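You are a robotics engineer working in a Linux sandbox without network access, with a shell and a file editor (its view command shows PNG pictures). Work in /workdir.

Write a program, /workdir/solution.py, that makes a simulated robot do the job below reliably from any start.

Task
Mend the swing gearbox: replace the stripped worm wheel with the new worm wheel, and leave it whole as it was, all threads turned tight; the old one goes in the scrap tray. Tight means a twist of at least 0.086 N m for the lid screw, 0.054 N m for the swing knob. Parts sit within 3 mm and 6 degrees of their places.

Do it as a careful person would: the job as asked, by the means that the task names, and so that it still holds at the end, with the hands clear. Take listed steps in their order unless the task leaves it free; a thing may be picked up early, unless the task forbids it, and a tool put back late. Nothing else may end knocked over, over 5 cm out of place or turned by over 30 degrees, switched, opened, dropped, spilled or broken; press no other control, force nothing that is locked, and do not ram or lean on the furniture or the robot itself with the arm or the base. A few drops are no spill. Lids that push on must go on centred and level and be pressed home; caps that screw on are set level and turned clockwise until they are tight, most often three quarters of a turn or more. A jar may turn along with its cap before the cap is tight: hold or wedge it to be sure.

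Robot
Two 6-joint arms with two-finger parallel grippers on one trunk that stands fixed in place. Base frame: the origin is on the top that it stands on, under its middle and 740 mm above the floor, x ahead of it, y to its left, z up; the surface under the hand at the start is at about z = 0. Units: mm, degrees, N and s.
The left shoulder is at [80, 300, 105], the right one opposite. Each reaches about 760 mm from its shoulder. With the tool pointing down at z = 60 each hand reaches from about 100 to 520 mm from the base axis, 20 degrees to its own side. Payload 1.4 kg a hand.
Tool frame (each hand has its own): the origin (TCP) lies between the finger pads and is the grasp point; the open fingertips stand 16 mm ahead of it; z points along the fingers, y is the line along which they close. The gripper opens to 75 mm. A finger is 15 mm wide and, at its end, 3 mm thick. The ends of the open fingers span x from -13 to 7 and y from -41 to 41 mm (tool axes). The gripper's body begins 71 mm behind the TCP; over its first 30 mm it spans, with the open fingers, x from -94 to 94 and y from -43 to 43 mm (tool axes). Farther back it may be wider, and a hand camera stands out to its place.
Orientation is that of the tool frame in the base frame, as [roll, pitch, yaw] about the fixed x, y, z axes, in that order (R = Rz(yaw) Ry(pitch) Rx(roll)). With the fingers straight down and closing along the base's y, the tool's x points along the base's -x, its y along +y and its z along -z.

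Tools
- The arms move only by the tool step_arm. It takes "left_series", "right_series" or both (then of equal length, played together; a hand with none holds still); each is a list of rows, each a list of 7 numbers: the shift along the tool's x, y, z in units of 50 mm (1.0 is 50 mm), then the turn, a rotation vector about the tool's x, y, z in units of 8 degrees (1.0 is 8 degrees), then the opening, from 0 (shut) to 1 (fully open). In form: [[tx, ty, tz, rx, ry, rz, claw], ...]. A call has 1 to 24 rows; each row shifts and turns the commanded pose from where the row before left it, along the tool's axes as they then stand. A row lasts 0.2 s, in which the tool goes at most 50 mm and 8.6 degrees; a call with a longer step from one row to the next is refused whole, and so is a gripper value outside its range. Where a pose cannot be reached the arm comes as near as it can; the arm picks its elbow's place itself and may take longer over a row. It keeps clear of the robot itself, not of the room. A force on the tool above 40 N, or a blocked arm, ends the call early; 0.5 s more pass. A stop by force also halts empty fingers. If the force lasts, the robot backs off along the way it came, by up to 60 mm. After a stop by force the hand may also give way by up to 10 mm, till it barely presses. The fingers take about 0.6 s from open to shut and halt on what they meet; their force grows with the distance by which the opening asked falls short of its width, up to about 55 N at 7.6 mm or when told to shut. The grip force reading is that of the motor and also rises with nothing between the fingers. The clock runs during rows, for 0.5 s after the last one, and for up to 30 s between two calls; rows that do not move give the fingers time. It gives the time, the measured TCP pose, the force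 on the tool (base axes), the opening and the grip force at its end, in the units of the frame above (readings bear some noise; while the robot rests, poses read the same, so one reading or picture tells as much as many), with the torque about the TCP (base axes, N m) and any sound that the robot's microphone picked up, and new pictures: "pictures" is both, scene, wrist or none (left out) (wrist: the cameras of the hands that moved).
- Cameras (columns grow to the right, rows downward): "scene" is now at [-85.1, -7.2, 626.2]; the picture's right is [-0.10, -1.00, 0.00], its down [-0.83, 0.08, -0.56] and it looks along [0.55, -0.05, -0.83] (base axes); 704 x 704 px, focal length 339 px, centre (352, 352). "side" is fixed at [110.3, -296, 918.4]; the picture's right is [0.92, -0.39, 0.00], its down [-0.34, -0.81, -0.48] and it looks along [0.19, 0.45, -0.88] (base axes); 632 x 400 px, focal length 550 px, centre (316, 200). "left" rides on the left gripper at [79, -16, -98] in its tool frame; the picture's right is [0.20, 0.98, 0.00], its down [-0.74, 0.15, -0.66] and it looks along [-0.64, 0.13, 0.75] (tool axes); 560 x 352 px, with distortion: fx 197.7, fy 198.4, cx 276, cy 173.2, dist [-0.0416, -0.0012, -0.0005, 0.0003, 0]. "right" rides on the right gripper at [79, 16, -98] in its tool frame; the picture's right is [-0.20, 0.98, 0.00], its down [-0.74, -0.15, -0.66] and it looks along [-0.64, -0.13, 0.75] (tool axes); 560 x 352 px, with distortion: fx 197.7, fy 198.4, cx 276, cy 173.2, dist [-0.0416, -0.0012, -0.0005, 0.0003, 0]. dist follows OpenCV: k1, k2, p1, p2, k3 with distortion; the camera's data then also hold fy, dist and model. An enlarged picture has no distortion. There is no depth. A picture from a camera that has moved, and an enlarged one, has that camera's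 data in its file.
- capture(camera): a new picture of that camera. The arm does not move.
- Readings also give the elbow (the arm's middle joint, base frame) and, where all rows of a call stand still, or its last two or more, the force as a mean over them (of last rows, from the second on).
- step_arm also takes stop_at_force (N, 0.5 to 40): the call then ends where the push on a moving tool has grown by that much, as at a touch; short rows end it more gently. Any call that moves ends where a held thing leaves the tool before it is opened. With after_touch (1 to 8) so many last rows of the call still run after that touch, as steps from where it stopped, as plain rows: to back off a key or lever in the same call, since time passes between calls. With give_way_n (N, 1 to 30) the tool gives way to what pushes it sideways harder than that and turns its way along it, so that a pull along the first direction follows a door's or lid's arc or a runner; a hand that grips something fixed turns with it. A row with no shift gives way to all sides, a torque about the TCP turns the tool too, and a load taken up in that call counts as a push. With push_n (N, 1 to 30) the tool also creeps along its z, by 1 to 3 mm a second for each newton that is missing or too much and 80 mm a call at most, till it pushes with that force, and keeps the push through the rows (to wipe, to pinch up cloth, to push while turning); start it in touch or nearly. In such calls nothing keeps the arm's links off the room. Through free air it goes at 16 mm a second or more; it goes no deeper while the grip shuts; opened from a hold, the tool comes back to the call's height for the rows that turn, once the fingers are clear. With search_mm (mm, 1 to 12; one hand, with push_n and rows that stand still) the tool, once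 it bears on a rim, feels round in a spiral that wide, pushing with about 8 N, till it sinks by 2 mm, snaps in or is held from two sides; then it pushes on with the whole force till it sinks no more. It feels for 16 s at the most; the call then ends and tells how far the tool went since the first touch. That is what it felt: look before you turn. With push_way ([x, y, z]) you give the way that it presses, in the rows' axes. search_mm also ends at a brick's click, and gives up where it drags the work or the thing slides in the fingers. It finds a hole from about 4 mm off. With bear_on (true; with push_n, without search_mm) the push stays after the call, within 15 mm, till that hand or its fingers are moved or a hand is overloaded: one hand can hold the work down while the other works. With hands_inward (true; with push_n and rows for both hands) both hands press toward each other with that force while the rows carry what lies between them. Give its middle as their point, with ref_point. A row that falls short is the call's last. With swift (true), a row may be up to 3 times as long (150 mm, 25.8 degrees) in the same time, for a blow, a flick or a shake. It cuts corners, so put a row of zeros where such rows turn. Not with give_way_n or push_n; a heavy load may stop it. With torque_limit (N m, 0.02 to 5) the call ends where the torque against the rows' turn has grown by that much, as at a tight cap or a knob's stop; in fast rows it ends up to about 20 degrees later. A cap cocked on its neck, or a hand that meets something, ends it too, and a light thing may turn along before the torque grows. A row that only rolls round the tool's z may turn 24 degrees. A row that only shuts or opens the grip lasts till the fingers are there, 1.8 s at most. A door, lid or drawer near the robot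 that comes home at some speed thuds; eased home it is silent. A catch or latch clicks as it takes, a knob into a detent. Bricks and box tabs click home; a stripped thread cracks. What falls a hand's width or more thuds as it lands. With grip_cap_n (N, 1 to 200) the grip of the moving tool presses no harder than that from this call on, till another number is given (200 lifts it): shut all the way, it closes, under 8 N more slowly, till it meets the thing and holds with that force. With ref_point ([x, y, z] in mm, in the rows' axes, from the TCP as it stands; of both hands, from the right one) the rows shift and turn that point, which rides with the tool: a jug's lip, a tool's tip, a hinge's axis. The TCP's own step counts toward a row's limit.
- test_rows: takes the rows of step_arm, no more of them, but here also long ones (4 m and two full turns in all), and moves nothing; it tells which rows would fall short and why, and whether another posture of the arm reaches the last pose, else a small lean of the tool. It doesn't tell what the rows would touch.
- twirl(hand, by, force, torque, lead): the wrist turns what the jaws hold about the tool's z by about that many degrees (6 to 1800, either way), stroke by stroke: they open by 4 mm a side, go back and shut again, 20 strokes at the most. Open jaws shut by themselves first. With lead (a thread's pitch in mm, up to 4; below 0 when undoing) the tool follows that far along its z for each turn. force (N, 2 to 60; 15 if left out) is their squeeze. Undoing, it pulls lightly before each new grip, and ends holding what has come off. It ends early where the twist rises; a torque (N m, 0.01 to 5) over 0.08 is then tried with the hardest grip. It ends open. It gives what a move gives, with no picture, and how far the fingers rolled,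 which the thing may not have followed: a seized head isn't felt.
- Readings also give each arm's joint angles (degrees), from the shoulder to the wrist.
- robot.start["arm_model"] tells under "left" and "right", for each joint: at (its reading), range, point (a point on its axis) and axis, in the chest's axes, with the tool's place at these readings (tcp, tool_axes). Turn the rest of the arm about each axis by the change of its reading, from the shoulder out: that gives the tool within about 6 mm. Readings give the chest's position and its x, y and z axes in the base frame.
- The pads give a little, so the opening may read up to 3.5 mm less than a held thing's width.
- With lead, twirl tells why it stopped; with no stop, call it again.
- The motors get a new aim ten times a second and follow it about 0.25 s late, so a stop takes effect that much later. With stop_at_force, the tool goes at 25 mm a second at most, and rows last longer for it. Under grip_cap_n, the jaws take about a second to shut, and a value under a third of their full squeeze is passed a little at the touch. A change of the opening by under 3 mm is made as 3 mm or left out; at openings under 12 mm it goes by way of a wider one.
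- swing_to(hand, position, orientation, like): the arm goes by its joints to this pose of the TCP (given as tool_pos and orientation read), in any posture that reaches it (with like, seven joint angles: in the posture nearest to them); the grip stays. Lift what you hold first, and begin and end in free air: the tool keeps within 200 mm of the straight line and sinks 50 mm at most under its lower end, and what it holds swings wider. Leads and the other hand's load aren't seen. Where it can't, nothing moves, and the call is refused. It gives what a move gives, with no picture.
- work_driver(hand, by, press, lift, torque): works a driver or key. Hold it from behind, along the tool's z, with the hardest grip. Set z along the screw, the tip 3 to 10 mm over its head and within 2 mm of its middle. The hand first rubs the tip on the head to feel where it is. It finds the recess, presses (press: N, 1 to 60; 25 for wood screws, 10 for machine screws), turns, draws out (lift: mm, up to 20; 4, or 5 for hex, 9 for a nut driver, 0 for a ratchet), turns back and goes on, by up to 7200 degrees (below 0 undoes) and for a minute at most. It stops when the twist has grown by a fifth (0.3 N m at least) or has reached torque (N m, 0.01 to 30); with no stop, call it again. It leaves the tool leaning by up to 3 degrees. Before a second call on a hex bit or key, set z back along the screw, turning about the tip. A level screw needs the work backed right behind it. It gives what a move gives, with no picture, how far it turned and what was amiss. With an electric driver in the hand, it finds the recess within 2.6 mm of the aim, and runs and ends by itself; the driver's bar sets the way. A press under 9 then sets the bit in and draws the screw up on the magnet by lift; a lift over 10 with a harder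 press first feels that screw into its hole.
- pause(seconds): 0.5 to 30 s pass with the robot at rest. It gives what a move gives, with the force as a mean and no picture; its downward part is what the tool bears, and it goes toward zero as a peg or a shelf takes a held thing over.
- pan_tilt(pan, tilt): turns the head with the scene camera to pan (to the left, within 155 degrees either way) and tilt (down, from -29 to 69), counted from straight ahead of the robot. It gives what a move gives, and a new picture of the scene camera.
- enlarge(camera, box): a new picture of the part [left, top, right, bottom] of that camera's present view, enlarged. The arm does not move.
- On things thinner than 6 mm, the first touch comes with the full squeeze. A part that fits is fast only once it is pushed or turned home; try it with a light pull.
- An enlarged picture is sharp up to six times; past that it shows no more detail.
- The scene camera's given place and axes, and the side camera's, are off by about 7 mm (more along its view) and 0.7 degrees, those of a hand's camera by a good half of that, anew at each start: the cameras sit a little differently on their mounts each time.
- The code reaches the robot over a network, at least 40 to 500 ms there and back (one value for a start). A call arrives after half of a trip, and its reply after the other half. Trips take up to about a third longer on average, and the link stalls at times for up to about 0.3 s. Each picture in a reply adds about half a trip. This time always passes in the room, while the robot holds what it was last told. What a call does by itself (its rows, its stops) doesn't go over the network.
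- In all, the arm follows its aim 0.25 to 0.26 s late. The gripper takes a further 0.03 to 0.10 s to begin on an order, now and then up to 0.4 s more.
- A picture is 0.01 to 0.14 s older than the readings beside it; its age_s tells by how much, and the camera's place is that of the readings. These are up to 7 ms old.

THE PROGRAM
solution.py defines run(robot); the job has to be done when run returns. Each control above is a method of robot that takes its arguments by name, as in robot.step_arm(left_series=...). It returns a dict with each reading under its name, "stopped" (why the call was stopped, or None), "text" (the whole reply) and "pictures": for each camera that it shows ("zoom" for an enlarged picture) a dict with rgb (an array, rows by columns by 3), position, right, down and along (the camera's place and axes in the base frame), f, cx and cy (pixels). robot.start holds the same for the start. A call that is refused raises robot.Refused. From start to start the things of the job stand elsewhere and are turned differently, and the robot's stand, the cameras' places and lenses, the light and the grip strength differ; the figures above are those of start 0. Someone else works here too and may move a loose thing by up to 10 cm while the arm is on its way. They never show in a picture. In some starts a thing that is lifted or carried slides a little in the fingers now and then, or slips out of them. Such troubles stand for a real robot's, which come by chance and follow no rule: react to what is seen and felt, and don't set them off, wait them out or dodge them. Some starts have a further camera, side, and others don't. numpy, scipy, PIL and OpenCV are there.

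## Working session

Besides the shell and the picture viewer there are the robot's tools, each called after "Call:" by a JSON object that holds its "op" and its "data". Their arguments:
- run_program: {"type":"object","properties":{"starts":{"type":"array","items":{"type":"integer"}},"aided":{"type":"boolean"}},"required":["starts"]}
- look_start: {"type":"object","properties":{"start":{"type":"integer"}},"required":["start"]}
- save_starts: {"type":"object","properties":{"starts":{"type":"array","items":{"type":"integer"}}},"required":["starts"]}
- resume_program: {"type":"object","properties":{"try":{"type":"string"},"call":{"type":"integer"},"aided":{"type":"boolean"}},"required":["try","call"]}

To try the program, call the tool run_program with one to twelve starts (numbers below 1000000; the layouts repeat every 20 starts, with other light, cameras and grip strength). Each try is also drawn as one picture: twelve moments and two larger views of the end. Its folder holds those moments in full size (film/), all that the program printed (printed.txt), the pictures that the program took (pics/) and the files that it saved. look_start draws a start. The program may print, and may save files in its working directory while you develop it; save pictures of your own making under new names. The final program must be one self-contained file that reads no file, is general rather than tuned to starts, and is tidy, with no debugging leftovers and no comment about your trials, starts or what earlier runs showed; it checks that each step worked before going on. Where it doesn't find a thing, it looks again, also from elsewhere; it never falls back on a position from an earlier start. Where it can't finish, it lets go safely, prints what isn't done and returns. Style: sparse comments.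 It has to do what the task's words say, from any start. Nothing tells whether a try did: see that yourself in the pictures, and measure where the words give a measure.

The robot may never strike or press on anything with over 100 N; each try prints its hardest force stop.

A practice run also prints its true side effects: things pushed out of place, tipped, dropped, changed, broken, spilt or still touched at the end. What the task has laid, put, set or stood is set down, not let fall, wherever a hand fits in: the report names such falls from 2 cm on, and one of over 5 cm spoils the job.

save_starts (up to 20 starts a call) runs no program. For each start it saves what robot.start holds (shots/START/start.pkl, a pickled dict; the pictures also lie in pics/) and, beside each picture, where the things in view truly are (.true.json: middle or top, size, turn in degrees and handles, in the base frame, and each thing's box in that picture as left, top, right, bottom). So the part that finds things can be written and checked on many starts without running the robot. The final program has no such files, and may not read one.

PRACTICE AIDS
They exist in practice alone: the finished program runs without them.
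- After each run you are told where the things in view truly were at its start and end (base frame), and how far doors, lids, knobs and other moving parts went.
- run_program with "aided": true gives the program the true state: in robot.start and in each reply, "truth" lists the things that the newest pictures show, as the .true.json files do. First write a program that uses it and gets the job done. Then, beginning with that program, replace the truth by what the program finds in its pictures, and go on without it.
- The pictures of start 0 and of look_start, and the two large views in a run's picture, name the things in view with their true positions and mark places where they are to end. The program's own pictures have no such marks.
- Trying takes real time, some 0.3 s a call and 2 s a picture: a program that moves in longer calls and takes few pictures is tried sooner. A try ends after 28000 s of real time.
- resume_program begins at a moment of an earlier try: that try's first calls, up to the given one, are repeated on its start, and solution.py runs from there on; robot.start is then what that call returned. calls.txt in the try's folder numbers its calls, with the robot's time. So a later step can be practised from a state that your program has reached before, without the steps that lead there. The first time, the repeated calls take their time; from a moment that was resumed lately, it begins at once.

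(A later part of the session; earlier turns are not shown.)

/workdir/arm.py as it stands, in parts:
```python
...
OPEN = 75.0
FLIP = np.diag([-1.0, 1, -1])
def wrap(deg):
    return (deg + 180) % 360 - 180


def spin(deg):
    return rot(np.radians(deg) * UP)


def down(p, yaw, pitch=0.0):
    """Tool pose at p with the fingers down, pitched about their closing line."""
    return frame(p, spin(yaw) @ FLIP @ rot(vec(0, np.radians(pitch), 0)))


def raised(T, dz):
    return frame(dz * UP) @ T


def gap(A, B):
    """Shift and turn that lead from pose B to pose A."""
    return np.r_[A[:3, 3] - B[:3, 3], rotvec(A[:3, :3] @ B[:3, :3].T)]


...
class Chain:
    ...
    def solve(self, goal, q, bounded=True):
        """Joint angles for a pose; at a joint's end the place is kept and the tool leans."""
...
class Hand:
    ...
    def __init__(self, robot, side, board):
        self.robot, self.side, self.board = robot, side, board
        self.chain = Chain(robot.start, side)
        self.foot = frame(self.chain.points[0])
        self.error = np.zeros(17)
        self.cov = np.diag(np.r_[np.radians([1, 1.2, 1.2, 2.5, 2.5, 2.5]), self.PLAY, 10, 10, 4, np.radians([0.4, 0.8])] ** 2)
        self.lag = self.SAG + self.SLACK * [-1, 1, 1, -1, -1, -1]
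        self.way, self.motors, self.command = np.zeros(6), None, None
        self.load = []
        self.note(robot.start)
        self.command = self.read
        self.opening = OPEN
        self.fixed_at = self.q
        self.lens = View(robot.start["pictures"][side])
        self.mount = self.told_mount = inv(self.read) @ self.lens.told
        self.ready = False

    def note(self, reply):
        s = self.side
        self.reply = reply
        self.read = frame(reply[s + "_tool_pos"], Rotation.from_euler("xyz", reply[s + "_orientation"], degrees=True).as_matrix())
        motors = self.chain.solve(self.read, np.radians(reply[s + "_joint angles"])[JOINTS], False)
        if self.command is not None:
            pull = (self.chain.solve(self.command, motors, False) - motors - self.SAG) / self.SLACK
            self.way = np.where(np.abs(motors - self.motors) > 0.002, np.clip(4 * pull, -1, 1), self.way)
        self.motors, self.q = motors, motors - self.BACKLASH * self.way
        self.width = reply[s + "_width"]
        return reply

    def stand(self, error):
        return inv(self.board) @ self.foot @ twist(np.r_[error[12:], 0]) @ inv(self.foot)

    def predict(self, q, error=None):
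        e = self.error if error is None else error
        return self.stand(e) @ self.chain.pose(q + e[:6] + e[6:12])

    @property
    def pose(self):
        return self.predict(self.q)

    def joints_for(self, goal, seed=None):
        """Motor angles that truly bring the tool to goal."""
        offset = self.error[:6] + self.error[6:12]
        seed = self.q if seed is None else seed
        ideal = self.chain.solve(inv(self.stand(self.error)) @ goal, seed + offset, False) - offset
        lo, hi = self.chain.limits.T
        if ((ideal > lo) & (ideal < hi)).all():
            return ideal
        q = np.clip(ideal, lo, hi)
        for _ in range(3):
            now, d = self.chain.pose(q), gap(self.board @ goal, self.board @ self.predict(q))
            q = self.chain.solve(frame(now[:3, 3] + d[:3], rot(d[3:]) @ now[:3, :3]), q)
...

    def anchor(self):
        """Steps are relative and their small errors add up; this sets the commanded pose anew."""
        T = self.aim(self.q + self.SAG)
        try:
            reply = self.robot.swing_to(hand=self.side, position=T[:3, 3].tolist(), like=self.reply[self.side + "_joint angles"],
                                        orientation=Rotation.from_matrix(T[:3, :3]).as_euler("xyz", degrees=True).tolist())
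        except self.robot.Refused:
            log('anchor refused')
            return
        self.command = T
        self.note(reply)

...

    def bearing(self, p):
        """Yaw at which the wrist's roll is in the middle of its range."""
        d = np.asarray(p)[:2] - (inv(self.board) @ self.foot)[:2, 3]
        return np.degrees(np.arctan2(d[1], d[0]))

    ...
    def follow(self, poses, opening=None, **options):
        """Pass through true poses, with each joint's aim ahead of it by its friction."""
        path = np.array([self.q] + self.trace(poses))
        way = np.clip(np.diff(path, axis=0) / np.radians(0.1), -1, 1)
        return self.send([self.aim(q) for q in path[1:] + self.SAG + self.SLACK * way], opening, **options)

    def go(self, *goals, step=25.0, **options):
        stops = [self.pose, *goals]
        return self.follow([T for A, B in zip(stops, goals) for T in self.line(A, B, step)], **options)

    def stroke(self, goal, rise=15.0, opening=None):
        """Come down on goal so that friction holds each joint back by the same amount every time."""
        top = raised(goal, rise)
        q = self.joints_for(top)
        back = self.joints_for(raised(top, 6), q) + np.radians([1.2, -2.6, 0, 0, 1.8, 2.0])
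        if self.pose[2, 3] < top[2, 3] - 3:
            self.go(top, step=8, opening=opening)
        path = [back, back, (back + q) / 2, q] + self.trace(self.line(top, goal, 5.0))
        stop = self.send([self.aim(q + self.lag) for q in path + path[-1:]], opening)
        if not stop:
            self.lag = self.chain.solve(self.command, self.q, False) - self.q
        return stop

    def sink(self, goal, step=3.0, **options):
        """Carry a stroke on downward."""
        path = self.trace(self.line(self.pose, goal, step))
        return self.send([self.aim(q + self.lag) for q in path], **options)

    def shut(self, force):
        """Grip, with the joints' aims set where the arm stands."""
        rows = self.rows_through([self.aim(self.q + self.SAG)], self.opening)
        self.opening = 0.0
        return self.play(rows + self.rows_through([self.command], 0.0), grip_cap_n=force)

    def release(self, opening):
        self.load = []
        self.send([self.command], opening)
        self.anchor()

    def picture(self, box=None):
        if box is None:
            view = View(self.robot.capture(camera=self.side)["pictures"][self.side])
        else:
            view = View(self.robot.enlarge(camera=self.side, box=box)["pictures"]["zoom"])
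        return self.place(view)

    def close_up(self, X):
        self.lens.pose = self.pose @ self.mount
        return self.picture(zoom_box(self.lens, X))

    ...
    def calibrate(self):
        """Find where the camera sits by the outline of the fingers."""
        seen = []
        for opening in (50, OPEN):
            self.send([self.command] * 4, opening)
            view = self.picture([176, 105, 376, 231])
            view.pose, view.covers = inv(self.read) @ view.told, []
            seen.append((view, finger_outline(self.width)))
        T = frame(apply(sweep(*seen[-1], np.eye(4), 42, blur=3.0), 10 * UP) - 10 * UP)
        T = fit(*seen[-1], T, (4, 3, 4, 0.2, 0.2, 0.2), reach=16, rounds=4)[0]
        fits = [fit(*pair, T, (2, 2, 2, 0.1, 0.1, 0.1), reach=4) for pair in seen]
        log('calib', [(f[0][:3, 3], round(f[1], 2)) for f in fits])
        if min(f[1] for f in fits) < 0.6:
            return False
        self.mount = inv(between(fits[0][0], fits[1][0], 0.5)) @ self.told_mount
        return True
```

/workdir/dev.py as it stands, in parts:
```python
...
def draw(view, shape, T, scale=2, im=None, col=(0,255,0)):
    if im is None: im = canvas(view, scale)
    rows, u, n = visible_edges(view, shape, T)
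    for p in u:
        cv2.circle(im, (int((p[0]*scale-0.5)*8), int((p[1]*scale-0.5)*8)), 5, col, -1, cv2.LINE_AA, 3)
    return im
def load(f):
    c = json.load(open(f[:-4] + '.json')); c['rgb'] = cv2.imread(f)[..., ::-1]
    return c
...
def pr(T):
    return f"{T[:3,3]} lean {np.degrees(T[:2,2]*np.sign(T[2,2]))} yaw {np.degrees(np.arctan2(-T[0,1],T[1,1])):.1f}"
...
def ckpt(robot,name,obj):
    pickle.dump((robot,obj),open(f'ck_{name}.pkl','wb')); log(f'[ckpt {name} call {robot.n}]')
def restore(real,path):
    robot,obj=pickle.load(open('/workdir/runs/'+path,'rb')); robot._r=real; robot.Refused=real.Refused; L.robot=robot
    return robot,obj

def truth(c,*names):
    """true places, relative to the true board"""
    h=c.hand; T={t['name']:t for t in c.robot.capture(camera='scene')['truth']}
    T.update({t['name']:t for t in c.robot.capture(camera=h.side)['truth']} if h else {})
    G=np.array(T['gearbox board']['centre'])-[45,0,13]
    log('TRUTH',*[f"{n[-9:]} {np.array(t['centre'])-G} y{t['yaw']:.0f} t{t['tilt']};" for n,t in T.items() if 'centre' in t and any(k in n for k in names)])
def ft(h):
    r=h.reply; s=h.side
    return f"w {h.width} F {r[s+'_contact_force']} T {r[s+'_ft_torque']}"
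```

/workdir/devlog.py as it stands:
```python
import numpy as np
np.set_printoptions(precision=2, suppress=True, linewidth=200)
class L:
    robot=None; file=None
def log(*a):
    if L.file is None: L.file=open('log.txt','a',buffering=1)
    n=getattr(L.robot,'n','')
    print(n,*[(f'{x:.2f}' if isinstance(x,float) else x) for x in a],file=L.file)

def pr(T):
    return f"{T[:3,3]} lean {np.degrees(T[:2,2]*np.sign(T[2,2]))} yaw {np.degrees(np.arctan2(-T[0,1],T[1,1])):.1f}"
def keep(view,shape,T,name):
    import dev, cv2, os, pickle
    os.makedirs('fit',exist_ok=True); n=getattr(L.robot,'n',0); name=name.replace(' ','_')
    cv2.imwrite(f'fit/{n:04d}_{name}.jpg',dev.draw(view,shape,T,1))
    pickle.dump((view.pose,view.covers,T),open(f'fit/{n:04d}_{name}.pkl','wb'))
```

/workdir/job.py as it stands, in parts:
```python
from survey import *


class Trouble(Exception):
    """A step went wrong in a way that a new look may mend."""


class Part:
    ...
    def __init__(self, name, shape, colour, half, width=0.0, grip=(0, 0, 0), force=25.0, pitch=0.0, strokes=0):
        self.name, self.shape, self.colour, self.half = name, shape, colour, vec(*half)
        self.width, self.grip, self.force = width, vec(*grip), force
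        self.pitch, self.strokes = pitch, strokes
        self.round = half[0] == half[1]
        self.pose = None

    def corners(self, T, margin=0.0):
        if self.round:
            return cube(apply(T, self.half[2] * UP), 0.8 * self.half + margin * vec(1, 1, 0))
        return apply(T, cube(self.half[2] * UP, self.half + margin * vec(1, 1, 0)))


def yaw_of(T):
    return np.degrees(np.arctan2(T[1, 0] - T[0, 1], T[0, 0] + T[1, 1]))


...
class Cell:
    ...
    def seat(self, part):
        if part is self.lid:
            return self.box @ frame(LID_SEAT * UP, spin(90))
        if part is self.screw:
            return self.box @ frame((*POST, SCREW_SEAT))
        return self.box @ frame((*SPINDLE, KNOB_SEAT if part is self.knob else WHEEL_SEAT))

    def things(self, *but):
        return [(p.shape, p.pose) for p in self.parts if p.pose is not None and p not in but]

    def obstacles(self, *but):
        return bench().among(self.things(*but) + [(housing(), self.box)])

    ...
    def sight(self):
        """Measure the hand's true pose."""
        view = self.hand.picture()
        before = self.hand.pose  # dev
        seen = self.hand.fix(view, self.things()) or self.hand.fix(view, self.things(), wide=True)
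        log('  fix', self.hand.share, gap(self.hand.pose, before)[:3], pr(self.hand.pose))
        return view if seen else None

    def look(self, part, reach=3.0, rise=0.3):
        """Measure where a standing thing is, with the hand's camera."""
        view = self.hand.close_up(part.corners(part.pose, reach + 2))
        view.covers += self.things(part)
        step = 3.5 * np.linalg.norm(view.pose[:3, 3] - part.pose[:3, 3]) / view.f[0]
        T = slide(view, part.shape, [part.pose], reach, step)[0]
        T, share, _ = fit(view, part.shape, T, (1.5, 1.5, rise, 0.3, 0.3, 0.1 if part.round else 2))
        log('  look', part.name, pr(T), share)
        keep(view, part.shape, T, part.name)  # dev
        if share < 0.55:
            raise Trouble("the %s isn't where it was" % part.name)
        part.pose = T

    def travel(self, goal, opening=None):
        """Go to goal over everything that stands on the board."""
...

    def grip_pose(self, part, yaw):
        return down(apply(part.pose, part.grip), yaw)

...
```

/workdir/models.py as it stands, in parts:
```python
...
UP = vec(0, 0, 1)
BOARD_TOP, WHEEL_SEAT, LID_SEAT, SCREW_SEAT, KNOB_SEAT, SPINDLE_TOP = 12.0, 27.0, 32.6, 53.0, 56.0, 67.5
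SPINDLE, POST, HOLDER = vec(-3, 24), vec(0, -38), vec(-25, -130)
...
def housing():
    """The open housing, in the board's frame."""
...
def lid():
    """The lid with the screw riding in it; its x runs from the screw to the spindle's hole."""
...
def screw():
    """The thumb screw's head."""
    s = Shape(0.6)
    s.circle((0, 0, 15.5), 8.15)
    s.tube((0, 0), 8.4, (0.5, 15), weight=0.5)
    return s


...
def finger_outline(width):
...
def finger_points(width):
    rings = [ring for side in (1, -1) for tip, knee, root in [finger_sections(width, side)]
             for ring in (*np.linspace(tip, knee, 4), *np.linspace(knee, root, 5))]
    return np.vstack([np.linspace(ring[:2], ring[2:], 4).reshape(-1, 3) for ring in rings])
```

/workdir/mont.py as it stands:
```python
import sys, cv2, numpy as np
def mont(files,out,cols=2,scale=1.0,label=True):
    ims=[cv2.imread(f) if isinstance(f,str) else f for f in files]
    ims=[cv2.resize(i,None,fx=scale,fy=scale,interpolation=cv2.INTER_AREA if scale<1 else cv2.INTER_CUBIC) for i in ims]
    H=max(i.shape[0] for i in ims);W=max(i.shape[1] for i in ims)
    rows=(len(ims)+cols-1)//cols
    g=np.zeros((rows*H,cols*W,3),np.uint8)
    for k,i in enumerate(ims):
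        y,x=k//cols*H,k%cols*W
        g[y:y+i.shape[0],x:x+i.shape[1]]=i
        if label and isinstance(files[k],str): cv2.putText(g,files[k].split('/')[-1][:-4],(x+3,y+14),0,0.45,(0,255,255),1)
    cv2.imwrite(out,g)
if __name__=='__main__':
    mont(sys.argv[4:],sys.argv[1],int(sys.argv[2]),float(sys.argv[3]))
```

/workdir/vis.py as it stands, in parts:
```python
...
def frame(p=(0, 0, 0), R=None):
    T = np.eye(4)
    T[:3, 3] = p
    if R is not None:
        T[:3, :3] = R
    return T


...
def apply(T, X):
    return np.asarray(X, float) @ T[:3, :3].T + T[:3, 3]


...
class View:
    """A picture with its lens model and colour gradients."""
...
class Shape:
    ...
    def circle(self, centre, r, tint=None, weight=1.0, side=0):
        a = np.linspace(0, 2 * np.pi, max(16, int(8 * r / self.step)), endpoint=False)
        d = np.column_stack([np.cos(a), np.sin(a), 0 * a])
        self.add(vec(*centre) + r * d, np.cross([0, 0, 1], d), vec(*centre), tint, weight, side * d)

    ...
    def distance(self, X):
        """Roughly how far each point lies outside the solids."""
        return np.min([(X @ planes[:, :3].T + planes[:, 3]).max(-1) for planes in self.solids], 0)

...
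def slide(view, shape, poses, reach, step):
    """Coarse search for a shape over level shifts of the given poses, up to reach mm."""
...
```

View /workdir/pics/a.png

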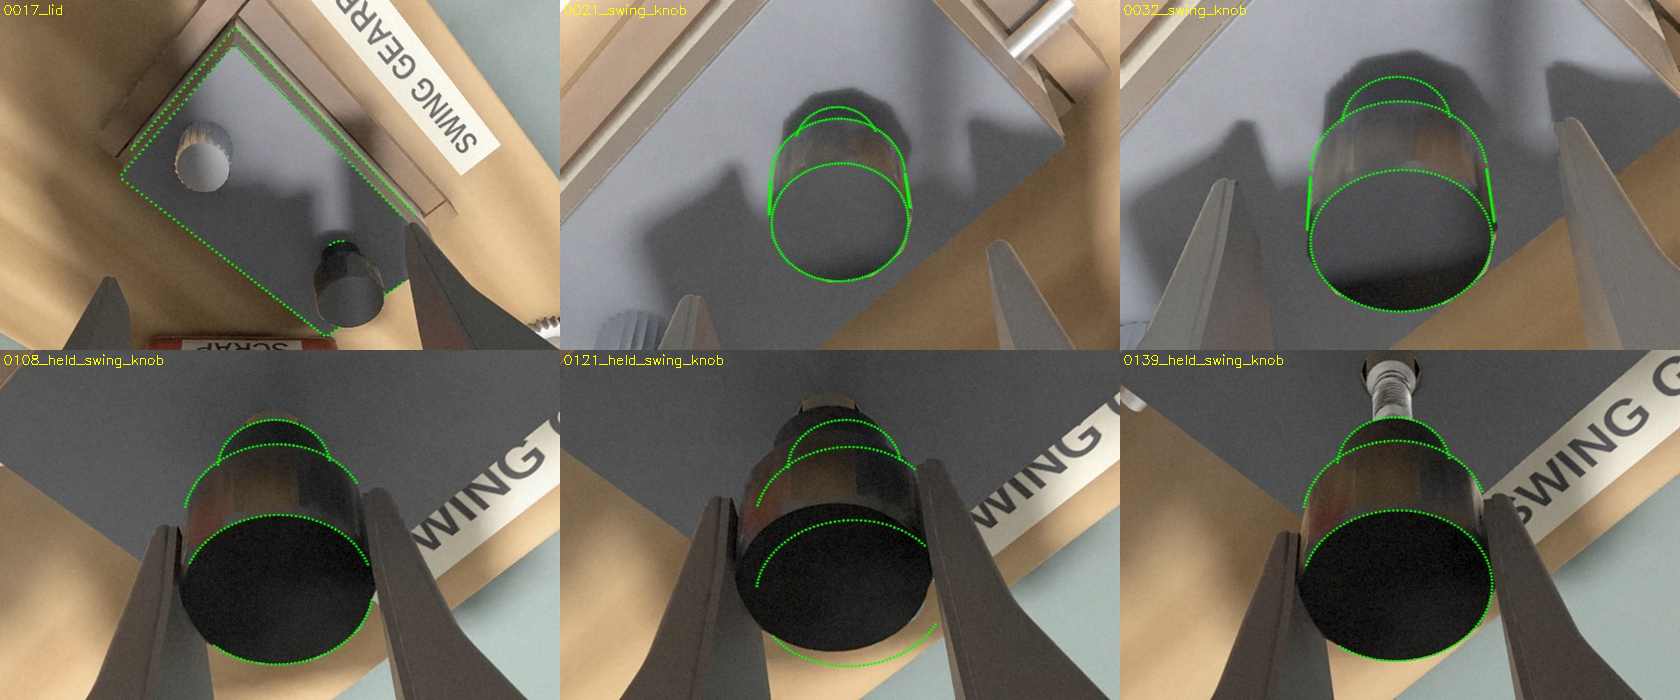

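```bash
cd /workdir && cat > t20.py <<'E'
from dev import *
from job import *
import glob
robot,c=pickle.load(open('runs/025_start7/ck_knob_off.pkl','rb')); h=c.hand
ims=[]
for n,w in ((24,39.8),(32,39.8),(108,22.0),(121,22.0),(139,22.0)):
    f=glob.glob(f'runs/025_start7/pics/{n:03d}_zoom.png')[0]; v=View(load(f))
    pose,covers,T=pickle.load(open(glob.glob(f'runs/025_start7/fit/{n:04d}_*.pkl')[0],'rb'))
    v.pose=inv(covers[0][1])@pose
    o=[]; im=None
    for side in (1,-1):
        s=finger_outline(w); s.rows=s.rows[s.rows[:,1]*side>0]; s.rows[:,9:12]=0
        best=max((fit(v,s,frame((0,y,0)),(0.05,1,0.05,.01,.01,.01),reach=5) for y in (-2,-1,0,1,2)),key=lambda f:f[1])
        o.append((best[0][1,3].round(2),round(best[1],2))); im=draw(v,s,best[0],1,im)
    print(n,o); ims.append(im)
from mont import mont
mont(ims[1:4],'pics/a.png',3)
E
python3 t20.py
```

```text
Traceback (most recent call last):
  File "/workdir/t20.py", line 7, in <module>
    f=glob.glob(f'runs/025_start7/pics/{n:03d}_zoom.png')[0]; v=View(load(f))
      ~~~~~~~~~~~~~~~~~~~~~~~~~~~~~~~~~~~~~~~~~~~~~~~~~~~^^^
IndexError: list index out of range
```

View /workdir/pics/a.png

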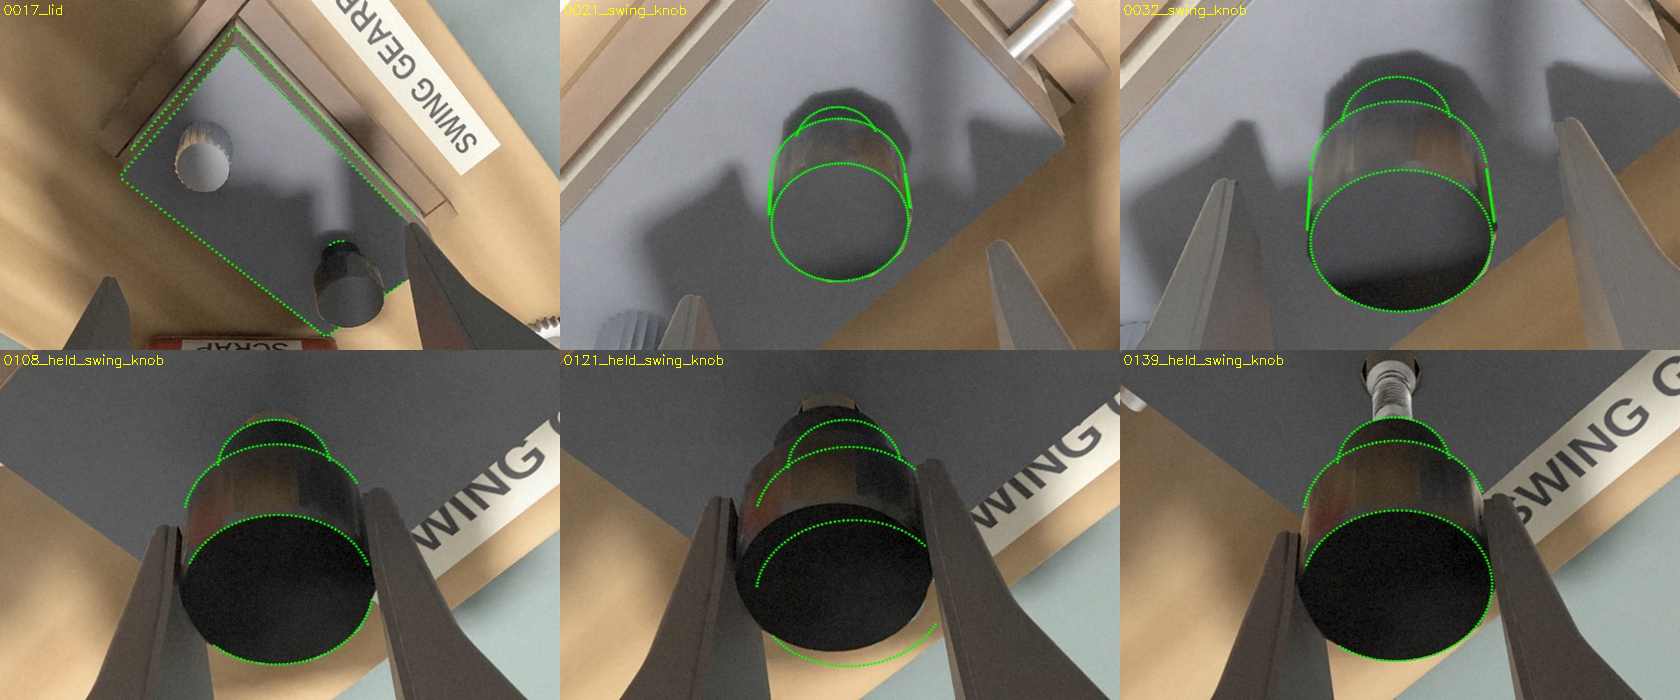

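```bash
cd /workdir && ls runs/025_start7/pics/*zoom.png | xargs -n1 basename | tr '\n' ' '; python3 - <<'E'
s=open('/workdir/devlog.py').read()
s=s.replace("    pickle.dump((view.pose,view.covers,T),open(f'fit/{n:04d}_{name}.pkl','wb'))\n","""    import copy
    v=copy.copy(view); v.slopes={}; v.image=v.level=None; v.rgb=cv2.imencode('.png',view.rgb)[1]
    pickle.dump((v,T),open(f'fit/{n:04d}_{name}.pkl','wb'))
def revive(f):
    import cv2, pickle
    v,T=pickle.load(open(f,'rb')); v.rgb=cv2.imdecode(v.rgb,1); v.image=v.rgb.astype(np.float32); v.level=cv2.GaussianBlur(v.image,(0,0),2.5)+12
    return v,T
""")
open('/workdir/devlog.py','w').write(s)
E
df -h /workdir | tail -1; du -sh runs
```

```text
001_zoom.png 002_zoom.png 003_zoom.png 004_zoom.png 005_zoom.png 010_zoom.png 012_zoom.png 018_zoom.png 023_zoom.png 026_zoom.png 031_zoom.png 036_zoom.png 132_zoom.png 146_zoom.png 160_zoom.png 165_zoom.png /dev/vda        252G  2.9G   79G   4% /
1.3G	runs
```

```bash
cd /workdir && sed -i "s/for n,w in ((24,39.8),(32,39.8),(108,22.0),(121,22.0),(139,22.0)):/for n,m,w in ((24,26,39.8),(32,36,39.8),(108,132,22.0),(121,146,22.0),(139,165,22.0)):/; s/pics\/{n:03d}_zoom/pics\/{m:03d}_zoom/" t20.py && python3 t20.py; tail -5 runs/025_start7/calls.txt | cut -c1-150; sed -n 30,45p runs/025_start7/calls.txt | cut -c1-150
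```

```text
24 [(np.float64(0.26), 0.77), (np.float64(-0.12), 0.65)]
32 [(np.float64(-0.16), 0.64), (np.float64(-0.63), 0.62)]
108 [(np.float64(-0.61), 0.56), (np.float64(-1.09), 0.66)]
121 [(np.float64(0.87), 0.38), (np.float64(-1.62), 0.54)]
139 [(np.float64(-1.33), 0.64), (np.float64(-1.17), 0.68)]
137 270.6 s step_arm
138 270.9 s capture
139 271.2 s enlarge
140 271.6 s capture
141 271.9 s capture
30 28.2 s step_arm
31 28.4 s capture
32 28.7 s enlarge
33 31.0 s step_arm
34 36.5 s step_arm
35 37.4 s step_arm
36 38.5 s step_arm
37 39.4 s swing_to
38 45.0 s step_arm
39 47.1 s step_arm
40 49.2 s step_arm
41 54.8 s step_arm
42 55.7 s step_arm
43 56.8 s step_arm
44 57.7 s swing_to
45 63.3 s step_arm
```

View /workdir/pics/a.png

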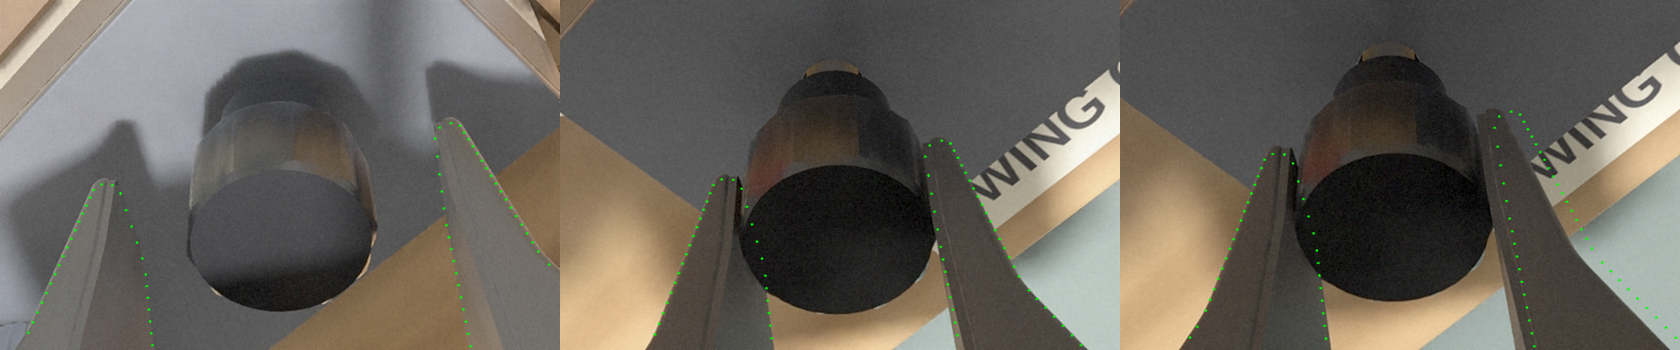

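```bash
cd /workdir && python3 - <<'E'
s=open('job.py').read()
s=s[:s.index("    def grip_pose(self")]+'''    def grip_pose(self, part, yaw, T=None):
        T = part.pose if T is None else T
        return down(apply(T, part.grip), yaw) @ frame((0, -SQUEEZE_SHIFT, 0))

    def best_yaw(self, part, T):
        hand, room = self.hand, self.obstacles(part)
        mid = hand.bearing(T[:3, 3])
        rolls = np.arange(-90, 91, 15) if part.round else wrap(yaw_of(T) - mid + vec(0, 180))

        def cost(roll):
            goal = self.grip_pose(part, mid + roll, T)
            lean = sum(np.linalg.norm(gap(S, hand.predict(hand.joints_for(S)))[3:]) for S in (goal, raised(goal, 35)))
            tight = max(0, 7 - room.distance(apply(goal, finger_points(part.opening))).min())
            return tight + np.degrees(lean) + abs(roll) / 90
        return mid + min(rolls, key=cost)

    def take(self, part, yaw=None):
        """Grip a standing part."""
        hand = self.hand
        yaw = self.best_yaw(part, part.pose) if yaw is None else yaw
        self.travel(raised(self.grip_pose(part, yaw), 32), part.opening)
        hand.anchor()
        self.sight()
        self.look(part, 8)
        for _ in range(4):
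            if not part.round:
                yaw += wrap(2 * (yaw_of(part.pose) - yaw)) / 2
            hand.stroke(self.grip_pose(part, yaw), 15)
            self.sight()
            self.look(part)
            miss = gap(self.grip_pose(part, yaw), hand.pose)
            log('  take', miss[:3], np.degrees(miss[3:]))
            if np.linalg.norm(miss[:2]) < 1.2 and abs(miss[2]) < 1.5:
                break
        self.clasp(part)

    def clasp(self, part, force=None):
        hand = self.hand
        hand.shut(force or part.force)
        log('  clasp', part.name, hand.width, pr(hand.pose))
        if abs(hand.width - part.width) > 2.5:
            hand.release(part.opening)
            raise Trouble("the grip missed the " + part.name)
        T = inv(hand.pose) @ part.pose
        R = rot((0, np.arctan2(-T[0, 2], -T[2, 2]), 0)) @ FLIP @ spin(180 * (not part.round and T[0, 0] > 0))
        self.held, part.pose = part, None
        self.set_grasp(frame((T[0, 3], SQUEEZE_SHIFT, T[2, 3]), R))

    def set_grasp(self, G):
        self.grasp = G
        self.hand.load = [(self.held.shape, G)]

    def let_go(self):
        hand, part = self.hand, self.held
        T = hand.pose @ self.grasp
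        part.pose, self.held = frame(T[:3, 3], spin(yaw_of(T))), None
        hand.release(part.opening)

    def check_grasp(self):
        """See how the held part sits in the fingers."""
        hand, part = self.hand, self.held
        if abs(hand.width - part.width) > 2.5:
            raise Trouble("the %s has left the fingers" % part.name)
        T = hand.pose @ self.grasp
        view = hand.close_up(part.corners(T, 4))
        view.covers = view.covers[:1]
        T = slide(view, part.shape, [T], 3, 0.4)[0]
        free = fit(view, part.shape, T, (3, 1, 3, 1, 3, 1))  # dev
        T, share, _ = fit(view, part.shape, T, (1, 1, 0.5, 0.3, 1, 0.3))
        G = inv(hand.pose) @ T
        log('  grasp', part.name, share, gap(G, self.grasp)[:3], np.degrees(gap(G, self.grasp)[3:]), G[:3, 3], 'free', free[1], (inv(hand.pose) @ free[0])[:3, 3], np.degrees(gap(inv(hand.pose) @ free[0], self.grasp)[3:]))
        keep(view, part.shape, T, 'held ' + part.name)  # dev
        if share > 0.55:
            self.set_grasp(G)

    def box_lift(self, view, xy):
        """How far the gearbox has risen at xy."""
        closed = self.lid.pose is not None and self.lid.pose[2, 3] > 25
        shape, T = (self.lid.shape, self.seat(self.lid)) if closed else (housing(), self.box)
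        view.covers += self.things(self.lid)
        S, share, _ = fit(view, shape, T, (0.7, 0.7, 3, 2, 2, 0.7), reach=8)
        p = vec(*xy, LID_SEAT)
        lift = apply(S @ inv(T), p)[2] - p[2]
        log('  box', lift, share, pr(S))
        keep(view, shape, S, 'box')  # dev
        return lift

    def free_spot(self, part):
        """A pose on the board, clear of everything and in easy reach."""
        hand, room = self.hand, self.obstacles(part)
        X = np.array([(x, y, BOARD_TOP) for x in range(-50, 141, 10) for y in range(-220, 221, 10)])
        yaw = yaw_of(hand.pose @ self.grasp)
        half = part.half + (8, 8 if part.round else 25, 0)
        rim = apply(frame(R=spin(yaw)), [(a, b, 5) for a in np.linspace(-1, 1, 5) * half[0] for b in np.linspace(-1, 1, 5) * half[1]])
        points = X[:, None] + rim
        clear = room.distance(points).min(1)
        inside = np.minimum(vec(120, 250) - np.abs(points[..., :2] - (45, 0)), 0).min((1, 2))
        reach = np.linalg.norm(X[:, :2] - hand.base[:2], axis=1)
        cost = np.maximum(0, 30 - clear) - 3 * inside + np.maximum(0, np.abs(reach - 300) - 60) / 3 + np.linalg.norm(X, axis=1) / 20
        p = X[cost.argmin()]
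        log('spot', p, cost.min(), clear[cost.argmin()], reach[cost.argmin()])
        T = frame(p, spin(yaw))
        return frame(p, spin(self.best_yaw(part, T))) if part.round else T

    def put(self, T):
        """Set the held part down at T."""
        hand = self.hand
        self.travel(raised(T @ inv(self.grasp), 25))
        hand.anchor()
        self.sight()
        self.check_grasp()
        goal = T @ inv(self.grasp)
        hand.stroke(raised(goal, 5), 10)
        self.sight()
        hand.sink(raised(hand.pose, goal[2, 3] - hand.pose[2, 3] - 2))
        log('  put', pr(hand.pose @ self.grasp))
        part = self.held
        self.let_go()
        part.pose[2, 3] = T[2, 3]
        hand.go(raised(hand.pose, 30), step=10)

    def turn(self, by, dz=0.0, **options):
        """Turn the held part about its upright axis."""
        hand, C = self.hand, frame((self.hand.pose @ self.grasp)[:3, 3] * (1, 1, 0))
        T, n = hand.pose, int(np.ceil(abs(by) / 7.6))
        return hand.follow([C @ frame(dz * t * UP, spin(by * t)) @ inv(C) @ T for t in np.arange(1, n + 1) / n], **options)

    def regrip(self, T, yaw, force=None):
        part = self.held
        self.let_go()
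        part.pose = T
        goal = self.grip_pose(part, yaw)
        self.hand.go(raised(goal, 8))
        self.hand.stroke(goal, 6)
        self.clasp(part, force)
'''
s=s.replace('''class Trouble(Exception):''','''SQUEEZE_SHIFT = -1.1


class Trouble(Exception):''').replace("from survey import *\n\n\n","from survey import *\n\n")
s=s.replace('''        self.pitch, self.strokes = pitch, strokes
''','''        self.pitch, self.strokes, self.opening = pitch, strokes, min(width + 18, OPEN)
''')
open('job.py','w').write(s)
s=open('arm.py').read()
s=s.replace('''    def bearing(self, p):
        """Yaw at which the wrist's roll is in the middle of its range."""
        d = np.asarray(p)[:2] - (inv(self.board) @ self.foot)[:2, 3]
''','''    @property
    def base(self):
        return (inv(self.board) @ self.foot)[:3, 3]

    def bearing(self, p):
        """Yaw at which the wrist's roll is in the middle of its range."""
        d = p - self.base
''')
open('arm.py','w').write(s)
E
cat > solution.py <<'E'
import sys
sys.path.insert(0,'/workdir')
from job import *
from dev import *
def run(real):
    robot,c=restore(real,'025_start7/ck_knob_off.pkl'); h=c.hand
    for p in c.parts: p.opening=min(p.width+18,OPEN)
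    c.check_grasp()
    c.put(c.free_spot(c.knob)); c.sight(); c.look(c.knob); truth(c,'knob')
    k=c.screw; k.pose=c.seat(k); b=h.bearing(k.pose[:3,3])
    c.take(k,b-90)
    for i in range(12):
        c.turn(180,k.pitch/2); log('turn',i,pr(h.pose@c.grasp),ft(h))
        if i>=7:
            T=h.pose; h.go(raised(T,6),step=2); v=c.sight(); lift=c.box_lift(v,POST); c.check_grasp(); truth(c,'screw','housing')
            h.go(T,step=2)
            if lift<1.2: break
        c.regrip(raised(c.seat(k),(i+1)*k.pitch/2),b-90)
    c.let_go(); k.pose=None; h.go(raised(h.pose,25),step=8); truth(c,'screw','housing')
    ckpt(robot,'screw_free',c)
    c.take(c.lid); c.check_grasp()
    for dz in (6,8,14,18):
        h.go(raised(h.pose,dz),step=3); v=c.sight(); c.box_lift(v,(0,0)); c.check_grasp(); truth(c,'lid','housing')
    ckpt(robot,'lid_up',c)
    c.put(c.free_spot(c.lid)); c.sight(); c.look(c.lid); truth(c,'lid','knob')
    ckpt(robot,'lid_parked',c)
E
```

```text
(no output)
```

Call:
{"op": "resume_program", "data": {"try": "025_start7", "call": 141, "aided": true}}

```text
start 7: the program crashed; ended at 292 s after 19 calls; force stops 0; side effects: none; picture: runs/026_start7/film.png
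truly, at the start (base frame, mm): new worm wheel middle [192.0, 71.0, 23.0], turned -81.0 degrees; gearbox lid middle [220.0, -95.0, 43.0], turned -90.0 degrees; lid screw middle [220.0, -133.0, 55.0], turned -90.0 degrees; swing knob middle [217.0, -71.0, 69.0], turned -90.0 degrees; scrap top [325.0, -19.0, 16.0], turned -46.0 degrees; gearbox leaflet middle [545.0, -95.0, 133.0], turned -90.0 degrees; gearbox board middle [265.0, -95.0, 13.0], turned -90.0 degrees; gearbox housing middle [220.0, -88.0, 40.0], turned -90.0 degrees; scrap tray middle [325.0, -19.0, 23.0], turned -46.0 degrees
truly, at the end (base frame, mm): new worm wheel middle [192.0, 71.0, 23.0], turned -80.0 degrees; gearbox lid middle [220.0, -95.0, 43.0], turned -90.0 degrees; lid screw middle [220.0, -133.0, 55.0], turned -90.0 degrees; swing knob middle [320.0, -143.0, 25.0], turned -30.0 degrees; scrap top [325.0, -19.0, 16.0], turned -46.0 degrees; gearbox housing middle [220.0, -88.0, 40.0], turned -90.0 degrees; gearbox board middle [265.0, -95.0, 13.0], turned -90.0 degrees; scrap tray middle [325.0, -19.0, 23.0], turned -46.0 degrees; gearbox leaflet middle [545.0, -95.0, 133.0], turned -90.0 degrees
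Traceback (most recent call last):
  File "solution.py", line 11, in run
    c.take(k,b-90)
    ~~~~~~^^^^^^^^
  File "/workdir/job.py", line 176, in take
    self.look(part, 8)
    ~~~~~~~~~^^^^^^^^^
  File "/workdir/job.py", line 130, in look
    raise Trouble("the %s isn't where it was" % part.name)
job.Trouble: the lid screw isn't where it was
```

```bash
cd /workdir && cut -c1-200 runs/026_start7/log.txt
```

```text
142   grasp swing knob 0.87 [-0.18 -1.55  0.87] [ 0.11 -0.03 -0.  ] [ 1.67 -1.55 30.85] free 0.85 [ 1.61 -1.56 30.94] [ 0.13 -0.02 -0.  ]
142 spot [100. -50.  12.] 5.62 33.84 298.12
145   fix 0.93 [ 1.04 -0.54 -0.3 ] [ 99.61 -48.27  67.16] lean [0.06 0.01] yaw 30.3
146   grasp swing knob 0.88 [0.7  1.03 0.39] [ 0.16  0.08 -0.  ] [ 2.37 -0.52 31.23] free 0.88 [ 2.34 -0.55 31.28] [ 0.21  0.07 -0.  ]
148   fix 0.94 [-0.39  0.7   0.05] [101.5  -46.31  49.56] lean [-0.14 -0.29] yaw 30.1
149   put [ 99.47 -48.66  11.67] lean [-0.05  0.08] yaw 30.1
153   fix 0.92 [-0.25  0.46  0.2 ] [102.26 -46.54  69.9 ] lean [-0.38 -0.44] yaw 30.1
154   look swing knob [ 99.76 -48.25  11.87] lean [0.08 0.13] yaw 30.1 0.72
156 TRUTH wing knob [100. -48.  25.] y-30 t0;
159   fix 0.89 [0.41 0.73 0.59] [  1.14 -35.71 105.9 ] lean [-0.21 -0.37] yaw -44.0
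160   look lid screw [ -1.76 -35.25  53.18] lean [ 0.08 -0.07] yaw -0.0 0.47
```

View /workdir/pics/a.png

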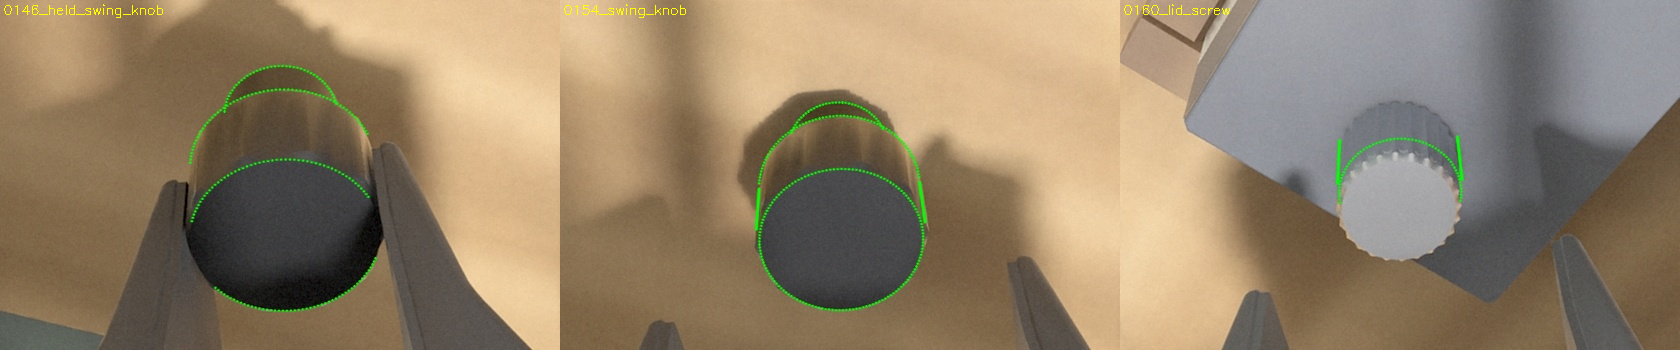

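```bash
cd /workdir && cat > solution.py <<'E'
import sys
sys.path.insert(0,'/workdir')
from job import *
from dev import *
def run(real):
    robot,c=restore(real,'025_start7/ck_knob_off.pkl'); h=c.hand
    for p in c.parts: p.opening=min(p.width+18,OPEN)
    r=robot.capture(camera='right'); print([k for k in r if k.startswith(('right','time'))])
    def watch(tag):
        a=np.array(h.reply['right_tool_pos']); t=h.reply['time']; o=[]
        for i in range(3):
            r=robot.pause(seconds=0.5); o.append((round(r['time']-t,1),np.array(r['right_tool_pos'])-a))
        h.note(r); print(tag,o)
    watch('start'); c.check_grasp()
    h.go(raised(h.pose,10),step=3); watch('up'); c.check_grasp()
    T=h.pose
    h.stroke(T,10); watch('stroke'); c.check_grasp()
    h.anchor(); watch('anchor'); c.check_grasp()
    h.go(down((60,-50,120),30)); watch('go'); c.check_grasp()
    h.anchor(); watch('anchor'); c.check_grasp()
    h.stroke(h.pose,10); watch('stroke'); c.check_grasp()
    h.sink(raised(h.pose,-10)); watch('sink'); c.check_grasp()
E
```

```text
(no output)
```

Call:
{"op": "resume_program", "data": {"try": "025_start7", "call": 141}}

```text
start 7: the program ran to its end; ended at 320 s after 42 calls; force stops 0; side effects: gb knob is still touched; picture: runs/027_start7/film.png
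truly, at the start (base frame, mm): new worm wheel middle [192.0, 71.0, 23.0], turned -81.0 degrees; gearbox lid middle [220.0, -95.0, 43.0], turned -90.0 degrees; lid screw middle [220.0, -133.0, 55.0], turned -90.0 degrees; swing knob middle [217.0, -71.0, 69.0], turned -90.0 degrees; scrap top [325.0, -19.0, 16.0], turned -46.0 degrees; gearbox leaflet middle [545.0, -95.0, 133.0], turned -90.0 degrees; gearbox board middle [265.0, -95.0, 13.0], turned -90.0 degrees; gearbox housing middle [220.0, -88.0, 40.0], turned -90.0 degrees; scrap tray middle [325.0, -19.0, 23.0], turned -46.0 degrees
truly, at the end (base frame, mm): new worm wheel middle [192.0, 71.0, 23.0], turned -80.0 degrees; gearbox lid middle [220.0, -95.0, 43.0], turned -90.0 degrees; lid screw middle [220.0, -133.0, 55.0], turned -90.0 degrees; swing knob middle [281.0, -145.0, 93.0], turned -30.0 degrees; scrap top [325.0, -19.0, 16.0], turned -46.0 degrees; gearbox board middle [265.0, -95.0, 13.0], turned -90.0 degrees; gearbox housing middle [220.0, -88.0, 40.0], turned -90.0 degrees; scrap tray middle [325.0, -19.0, 23.0], turned -46.0 degrees; gearbox leaflet middle [545.0, -95.0, 133.0], turned -90.0 degrees
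[]
start [(2.8, array([0. , 0.6, 0.9])), (4.0, array([0.1, 0.7, 1. ])), (5.2, array([0.1, 0.7, 1.1]))]
up [(1.2, array([-0.2, -0.4,  0.2])), (2.5, array([-0.2, -0.3,  0.3])), (3.7, array([-0.1, -0.2,  0.5]))]
stroke [(1.3, array([-0.2, -0.2, -0.7])), (2.4, array([-0.2, -0.3, -0.8])), (3.7, array([-0.2, -0.3, -0.9]))]
anchor [(1.2, array([0., 0., 0.])), (2.4, array([0. , 0. , 0.1])), (3.6, array([0.1, 0. , 0.1]))]
go [(1.2, array([-0.4,  0.6,  0.1])), (2.4, array([-0.3,  0.6,  0.1])), (3.6, array([-0.2,  0.6,  0.2]))]
anchor [(1.2, array([0. , 0. , 0.1])), (2.3, array([0. , 0. , 0.1])), (3.5, array([0. , 0. , 0.1]))]
stroke [(1.2, array([ 0.1,  0.2, -0.2])), (2.4, array([ 0.1,  0.1, -0.2])), (3.6, array([ 0.1,  0. , -0.3]))]
sink [(1.2, array([ 0.4,  0.2, -0.3])), (2.4, array([ 0.4,  0.1, -0.4])), (3.6, array([ 0.4,  0. , -0.5]))]
```

```bash
cd /workdir && cut -c1-200 runs/027_start7/log.txt
```

```text
146   grasp swing knob 0.88 [-0.34 -1.11  1.19] [ 0.08  0.07 -0.  ] [ 1.51 -1.11 31.16] free 0.88 [ 1.43 -1.13 31.29] [ 0.08  0.08 -0.  ]
151   grasp swing knob 0.90 [0.65 0.08 0.36] [ 0.1  -0.02 -0.  ] [ 2.16 -1.03 31.52] free 0.90 [ 2.14 -1.04 31.56] [ 0.12 -0.02 -0.  ]
157   grasp swing knob 0.91 [-0.42 -0.1   0.11] [ 0.05  0.03 -0.  ] [ 1.74 -1.13 31.64] free 0.91 [ 1.73 -1.14 31.65] [ 0.07  0.03 -0.  ]
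162   grasp swing knob 0.87 [-0.2  -0.03 -0.03] [-0.06 -0.04  0.  ] [ 1.54 -1.16 31.61] free 0.87 [ 1.54 -1.15 31.6 ] [-0.08 -0.04  0.  ]
167   grasp swing knob 0.78 [-0.14  0.56 -0.1 ] [ 0.   -0.04 -0.  ] [ 1.4 -0.6 31.5] free 0.78 [ 1.4 -0.6 31.5] [ 0.   -0.05 -0.  ]
172   grasp swing knob 0.79 [-0.13  0.16 -0.13] [-0.03 -0.1  -0.  ] [ 1.27 -0.44 31.38] free 0.79 [ 1.28 -0.44 31.37] [-0.03 -0.1  -0.  ]
178   grasp swing knob 0.80 [ 0.2  -0.07 -0.15] [ 0.04 -0.03 -0.  ] [ 1.47 -0.52 31.22] free 0.80 [ 1.49 -0.52 31.21] [ 0.07 -0.03 -0.  ]
183   grasp swing knob 0.82 [0.2  0.02 0.25] [0.02 0.08 0.  ] [ 1.67 -0.5  31.48] free 0.81 [ 1.65 -0.51 31.5 ] [0.03 0.08 0.  ]
```

```bash
cd /workdir && python3 - <<'E'
s=open('arm.py').read()
s=s.replace('''    def note(self, reply):
        s = self.side
        self.reply = reply
''','''    def note(self, reply):
        s = self.side
        self.reply, self.settled = reply, False
''')
s=s.replace('''    def anchor(self):''','''    def settle(self):
        """The joints creep on for a moment after a move."""
        if not self.settled:
            self.note(self.robot.pause(seconds=0.8))
            self.settled = True

    def anchor(self):''')
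s=s.replace('''            self.lag = self.chain.solve(self.command, self.q, False) - self.q
''','''            self.settle()
            self.lag += 0.7 * (self.chain.solve(self.command, self.q, False) - self.q - self.lag)
''')
s=s.replace('''    def picture(self, box=None):
''','''    def picture(self, box=None):
        self.settle()
''').replace('''    def close_up(self, X):
''','''    def close_up(self, X):
        self.settle()
''').replace("        self.load = []\n        self.note(robot.start)","        self.load, self.off_centre = [], 0.0\n        self.note(robot.start)")
s=s.replace('''            view = self.picture([176, 105, 376, 231])''','''            view = self.picture([176, 105, 376, 231])''')
open('arm.py','w').write(s)
s=open('job.py').read()
s=s.replace("SQUEEZE_SHIFT = -1.1\n\n\n","\n").replace("frame((0, -SQUEEZE_SHIFT, 0))","frame((0, -self.hand.off_centre, 0))").replace("SQUEEZE_SHIFT","hand.off_centre")
s=s.replace('''        if share > 0.55:
            self.set_grasp(G)
''','''        if share > 0.55:
            self.set_grasp(G)
            hand.off_centre = float(np.clip(G[1, 3], -1.2, 1.2))
''')
s=s.replace('''        view.covers += self.things(part)
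        step''','''        view.covers += self.things(part, self.lid if part is self.screw else None)
        step''')
s=s.replace('''        if abs(hand.width - part.width) > 2.5:
            raise Trouble("the %s has left the fingers" % part.name)
''','''        hand.settle()
        if abs(hand.width - part.width) > 2.5:
            raise Trouble("the %s has left the fingers" % part.name)
''')
open('job.py','w').write(s)
s=open('models.py').read()
s=s.replace('''    s.circle((0, 0, 15.5), 8.15)
''','''    s.circle((0, 0, 15.5), 8.15)
    s.circle((0, 0, 0.3), 8.15, side=1, weight=0.5)
''')
open('models.py','w').write(s)
E
cat > solution.py <<'E'
import sys
sys.path.insert(0,'/workdir')
from job import *
from dev import *
def run(real):
    robot,c=restore(real,'025_start7/ck_knob_off.pkl'); h=c.hand
    for p in c.parts: p.opening=min(p.width+18,OPEN)
    c.screw.shape=screw()
    for x in c.hands.values(): x.settled=False; x.off_centre=0.0
    c.check_grasp()
    c.put(c.free_spot(c.knob)); c.sight(); c.look(c.knob); truth(c,'knob')
    k=c.screw; k.pose=c.seat(k); b=h.bearing(k.pose[:3,3])
    c.take(k,b-90)
    for i in range(12):
        c.turn(180,k.pitch/2); log('turn',i,pr(h.pose@c.grasp),ft(h))
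        if i>=7:
            T=h.pose; h.go(raised(T,6),step=2); v=c.sight(); lift=c.box_lift(v,POST); c.check_grasp(); truth(c,'screw','housing')
            h.go(T,step=2)
            if lift<1.2: break
        c.regrip(raised(c.seat(k),(i+1)*k.pitch/2),b-90)
    c.let_go(); k.pose=None; h.go(raised(h.pose,25),step=8); truth(c,'screw','housing')
    ckpt(robot,'screw_free',c)
    c.take(c.lid); c.check_grasp()
    for dz in (6,8,14,18):
        h.go(raised(h.pose,dz),step=3); v=c.sight(); c.box_lift(v,(0,0)); c.check_grasp(); truth(c,'lid','housing')
    ckpt(robot,'lid_up',c)
    c.put(c.free_spot(c.lid)); c.sight(); c.look(c.lid); truth(c,'lid','knob')
    ckpt(robot,'lid_parked',c)
E
```

```text
(no output)
```

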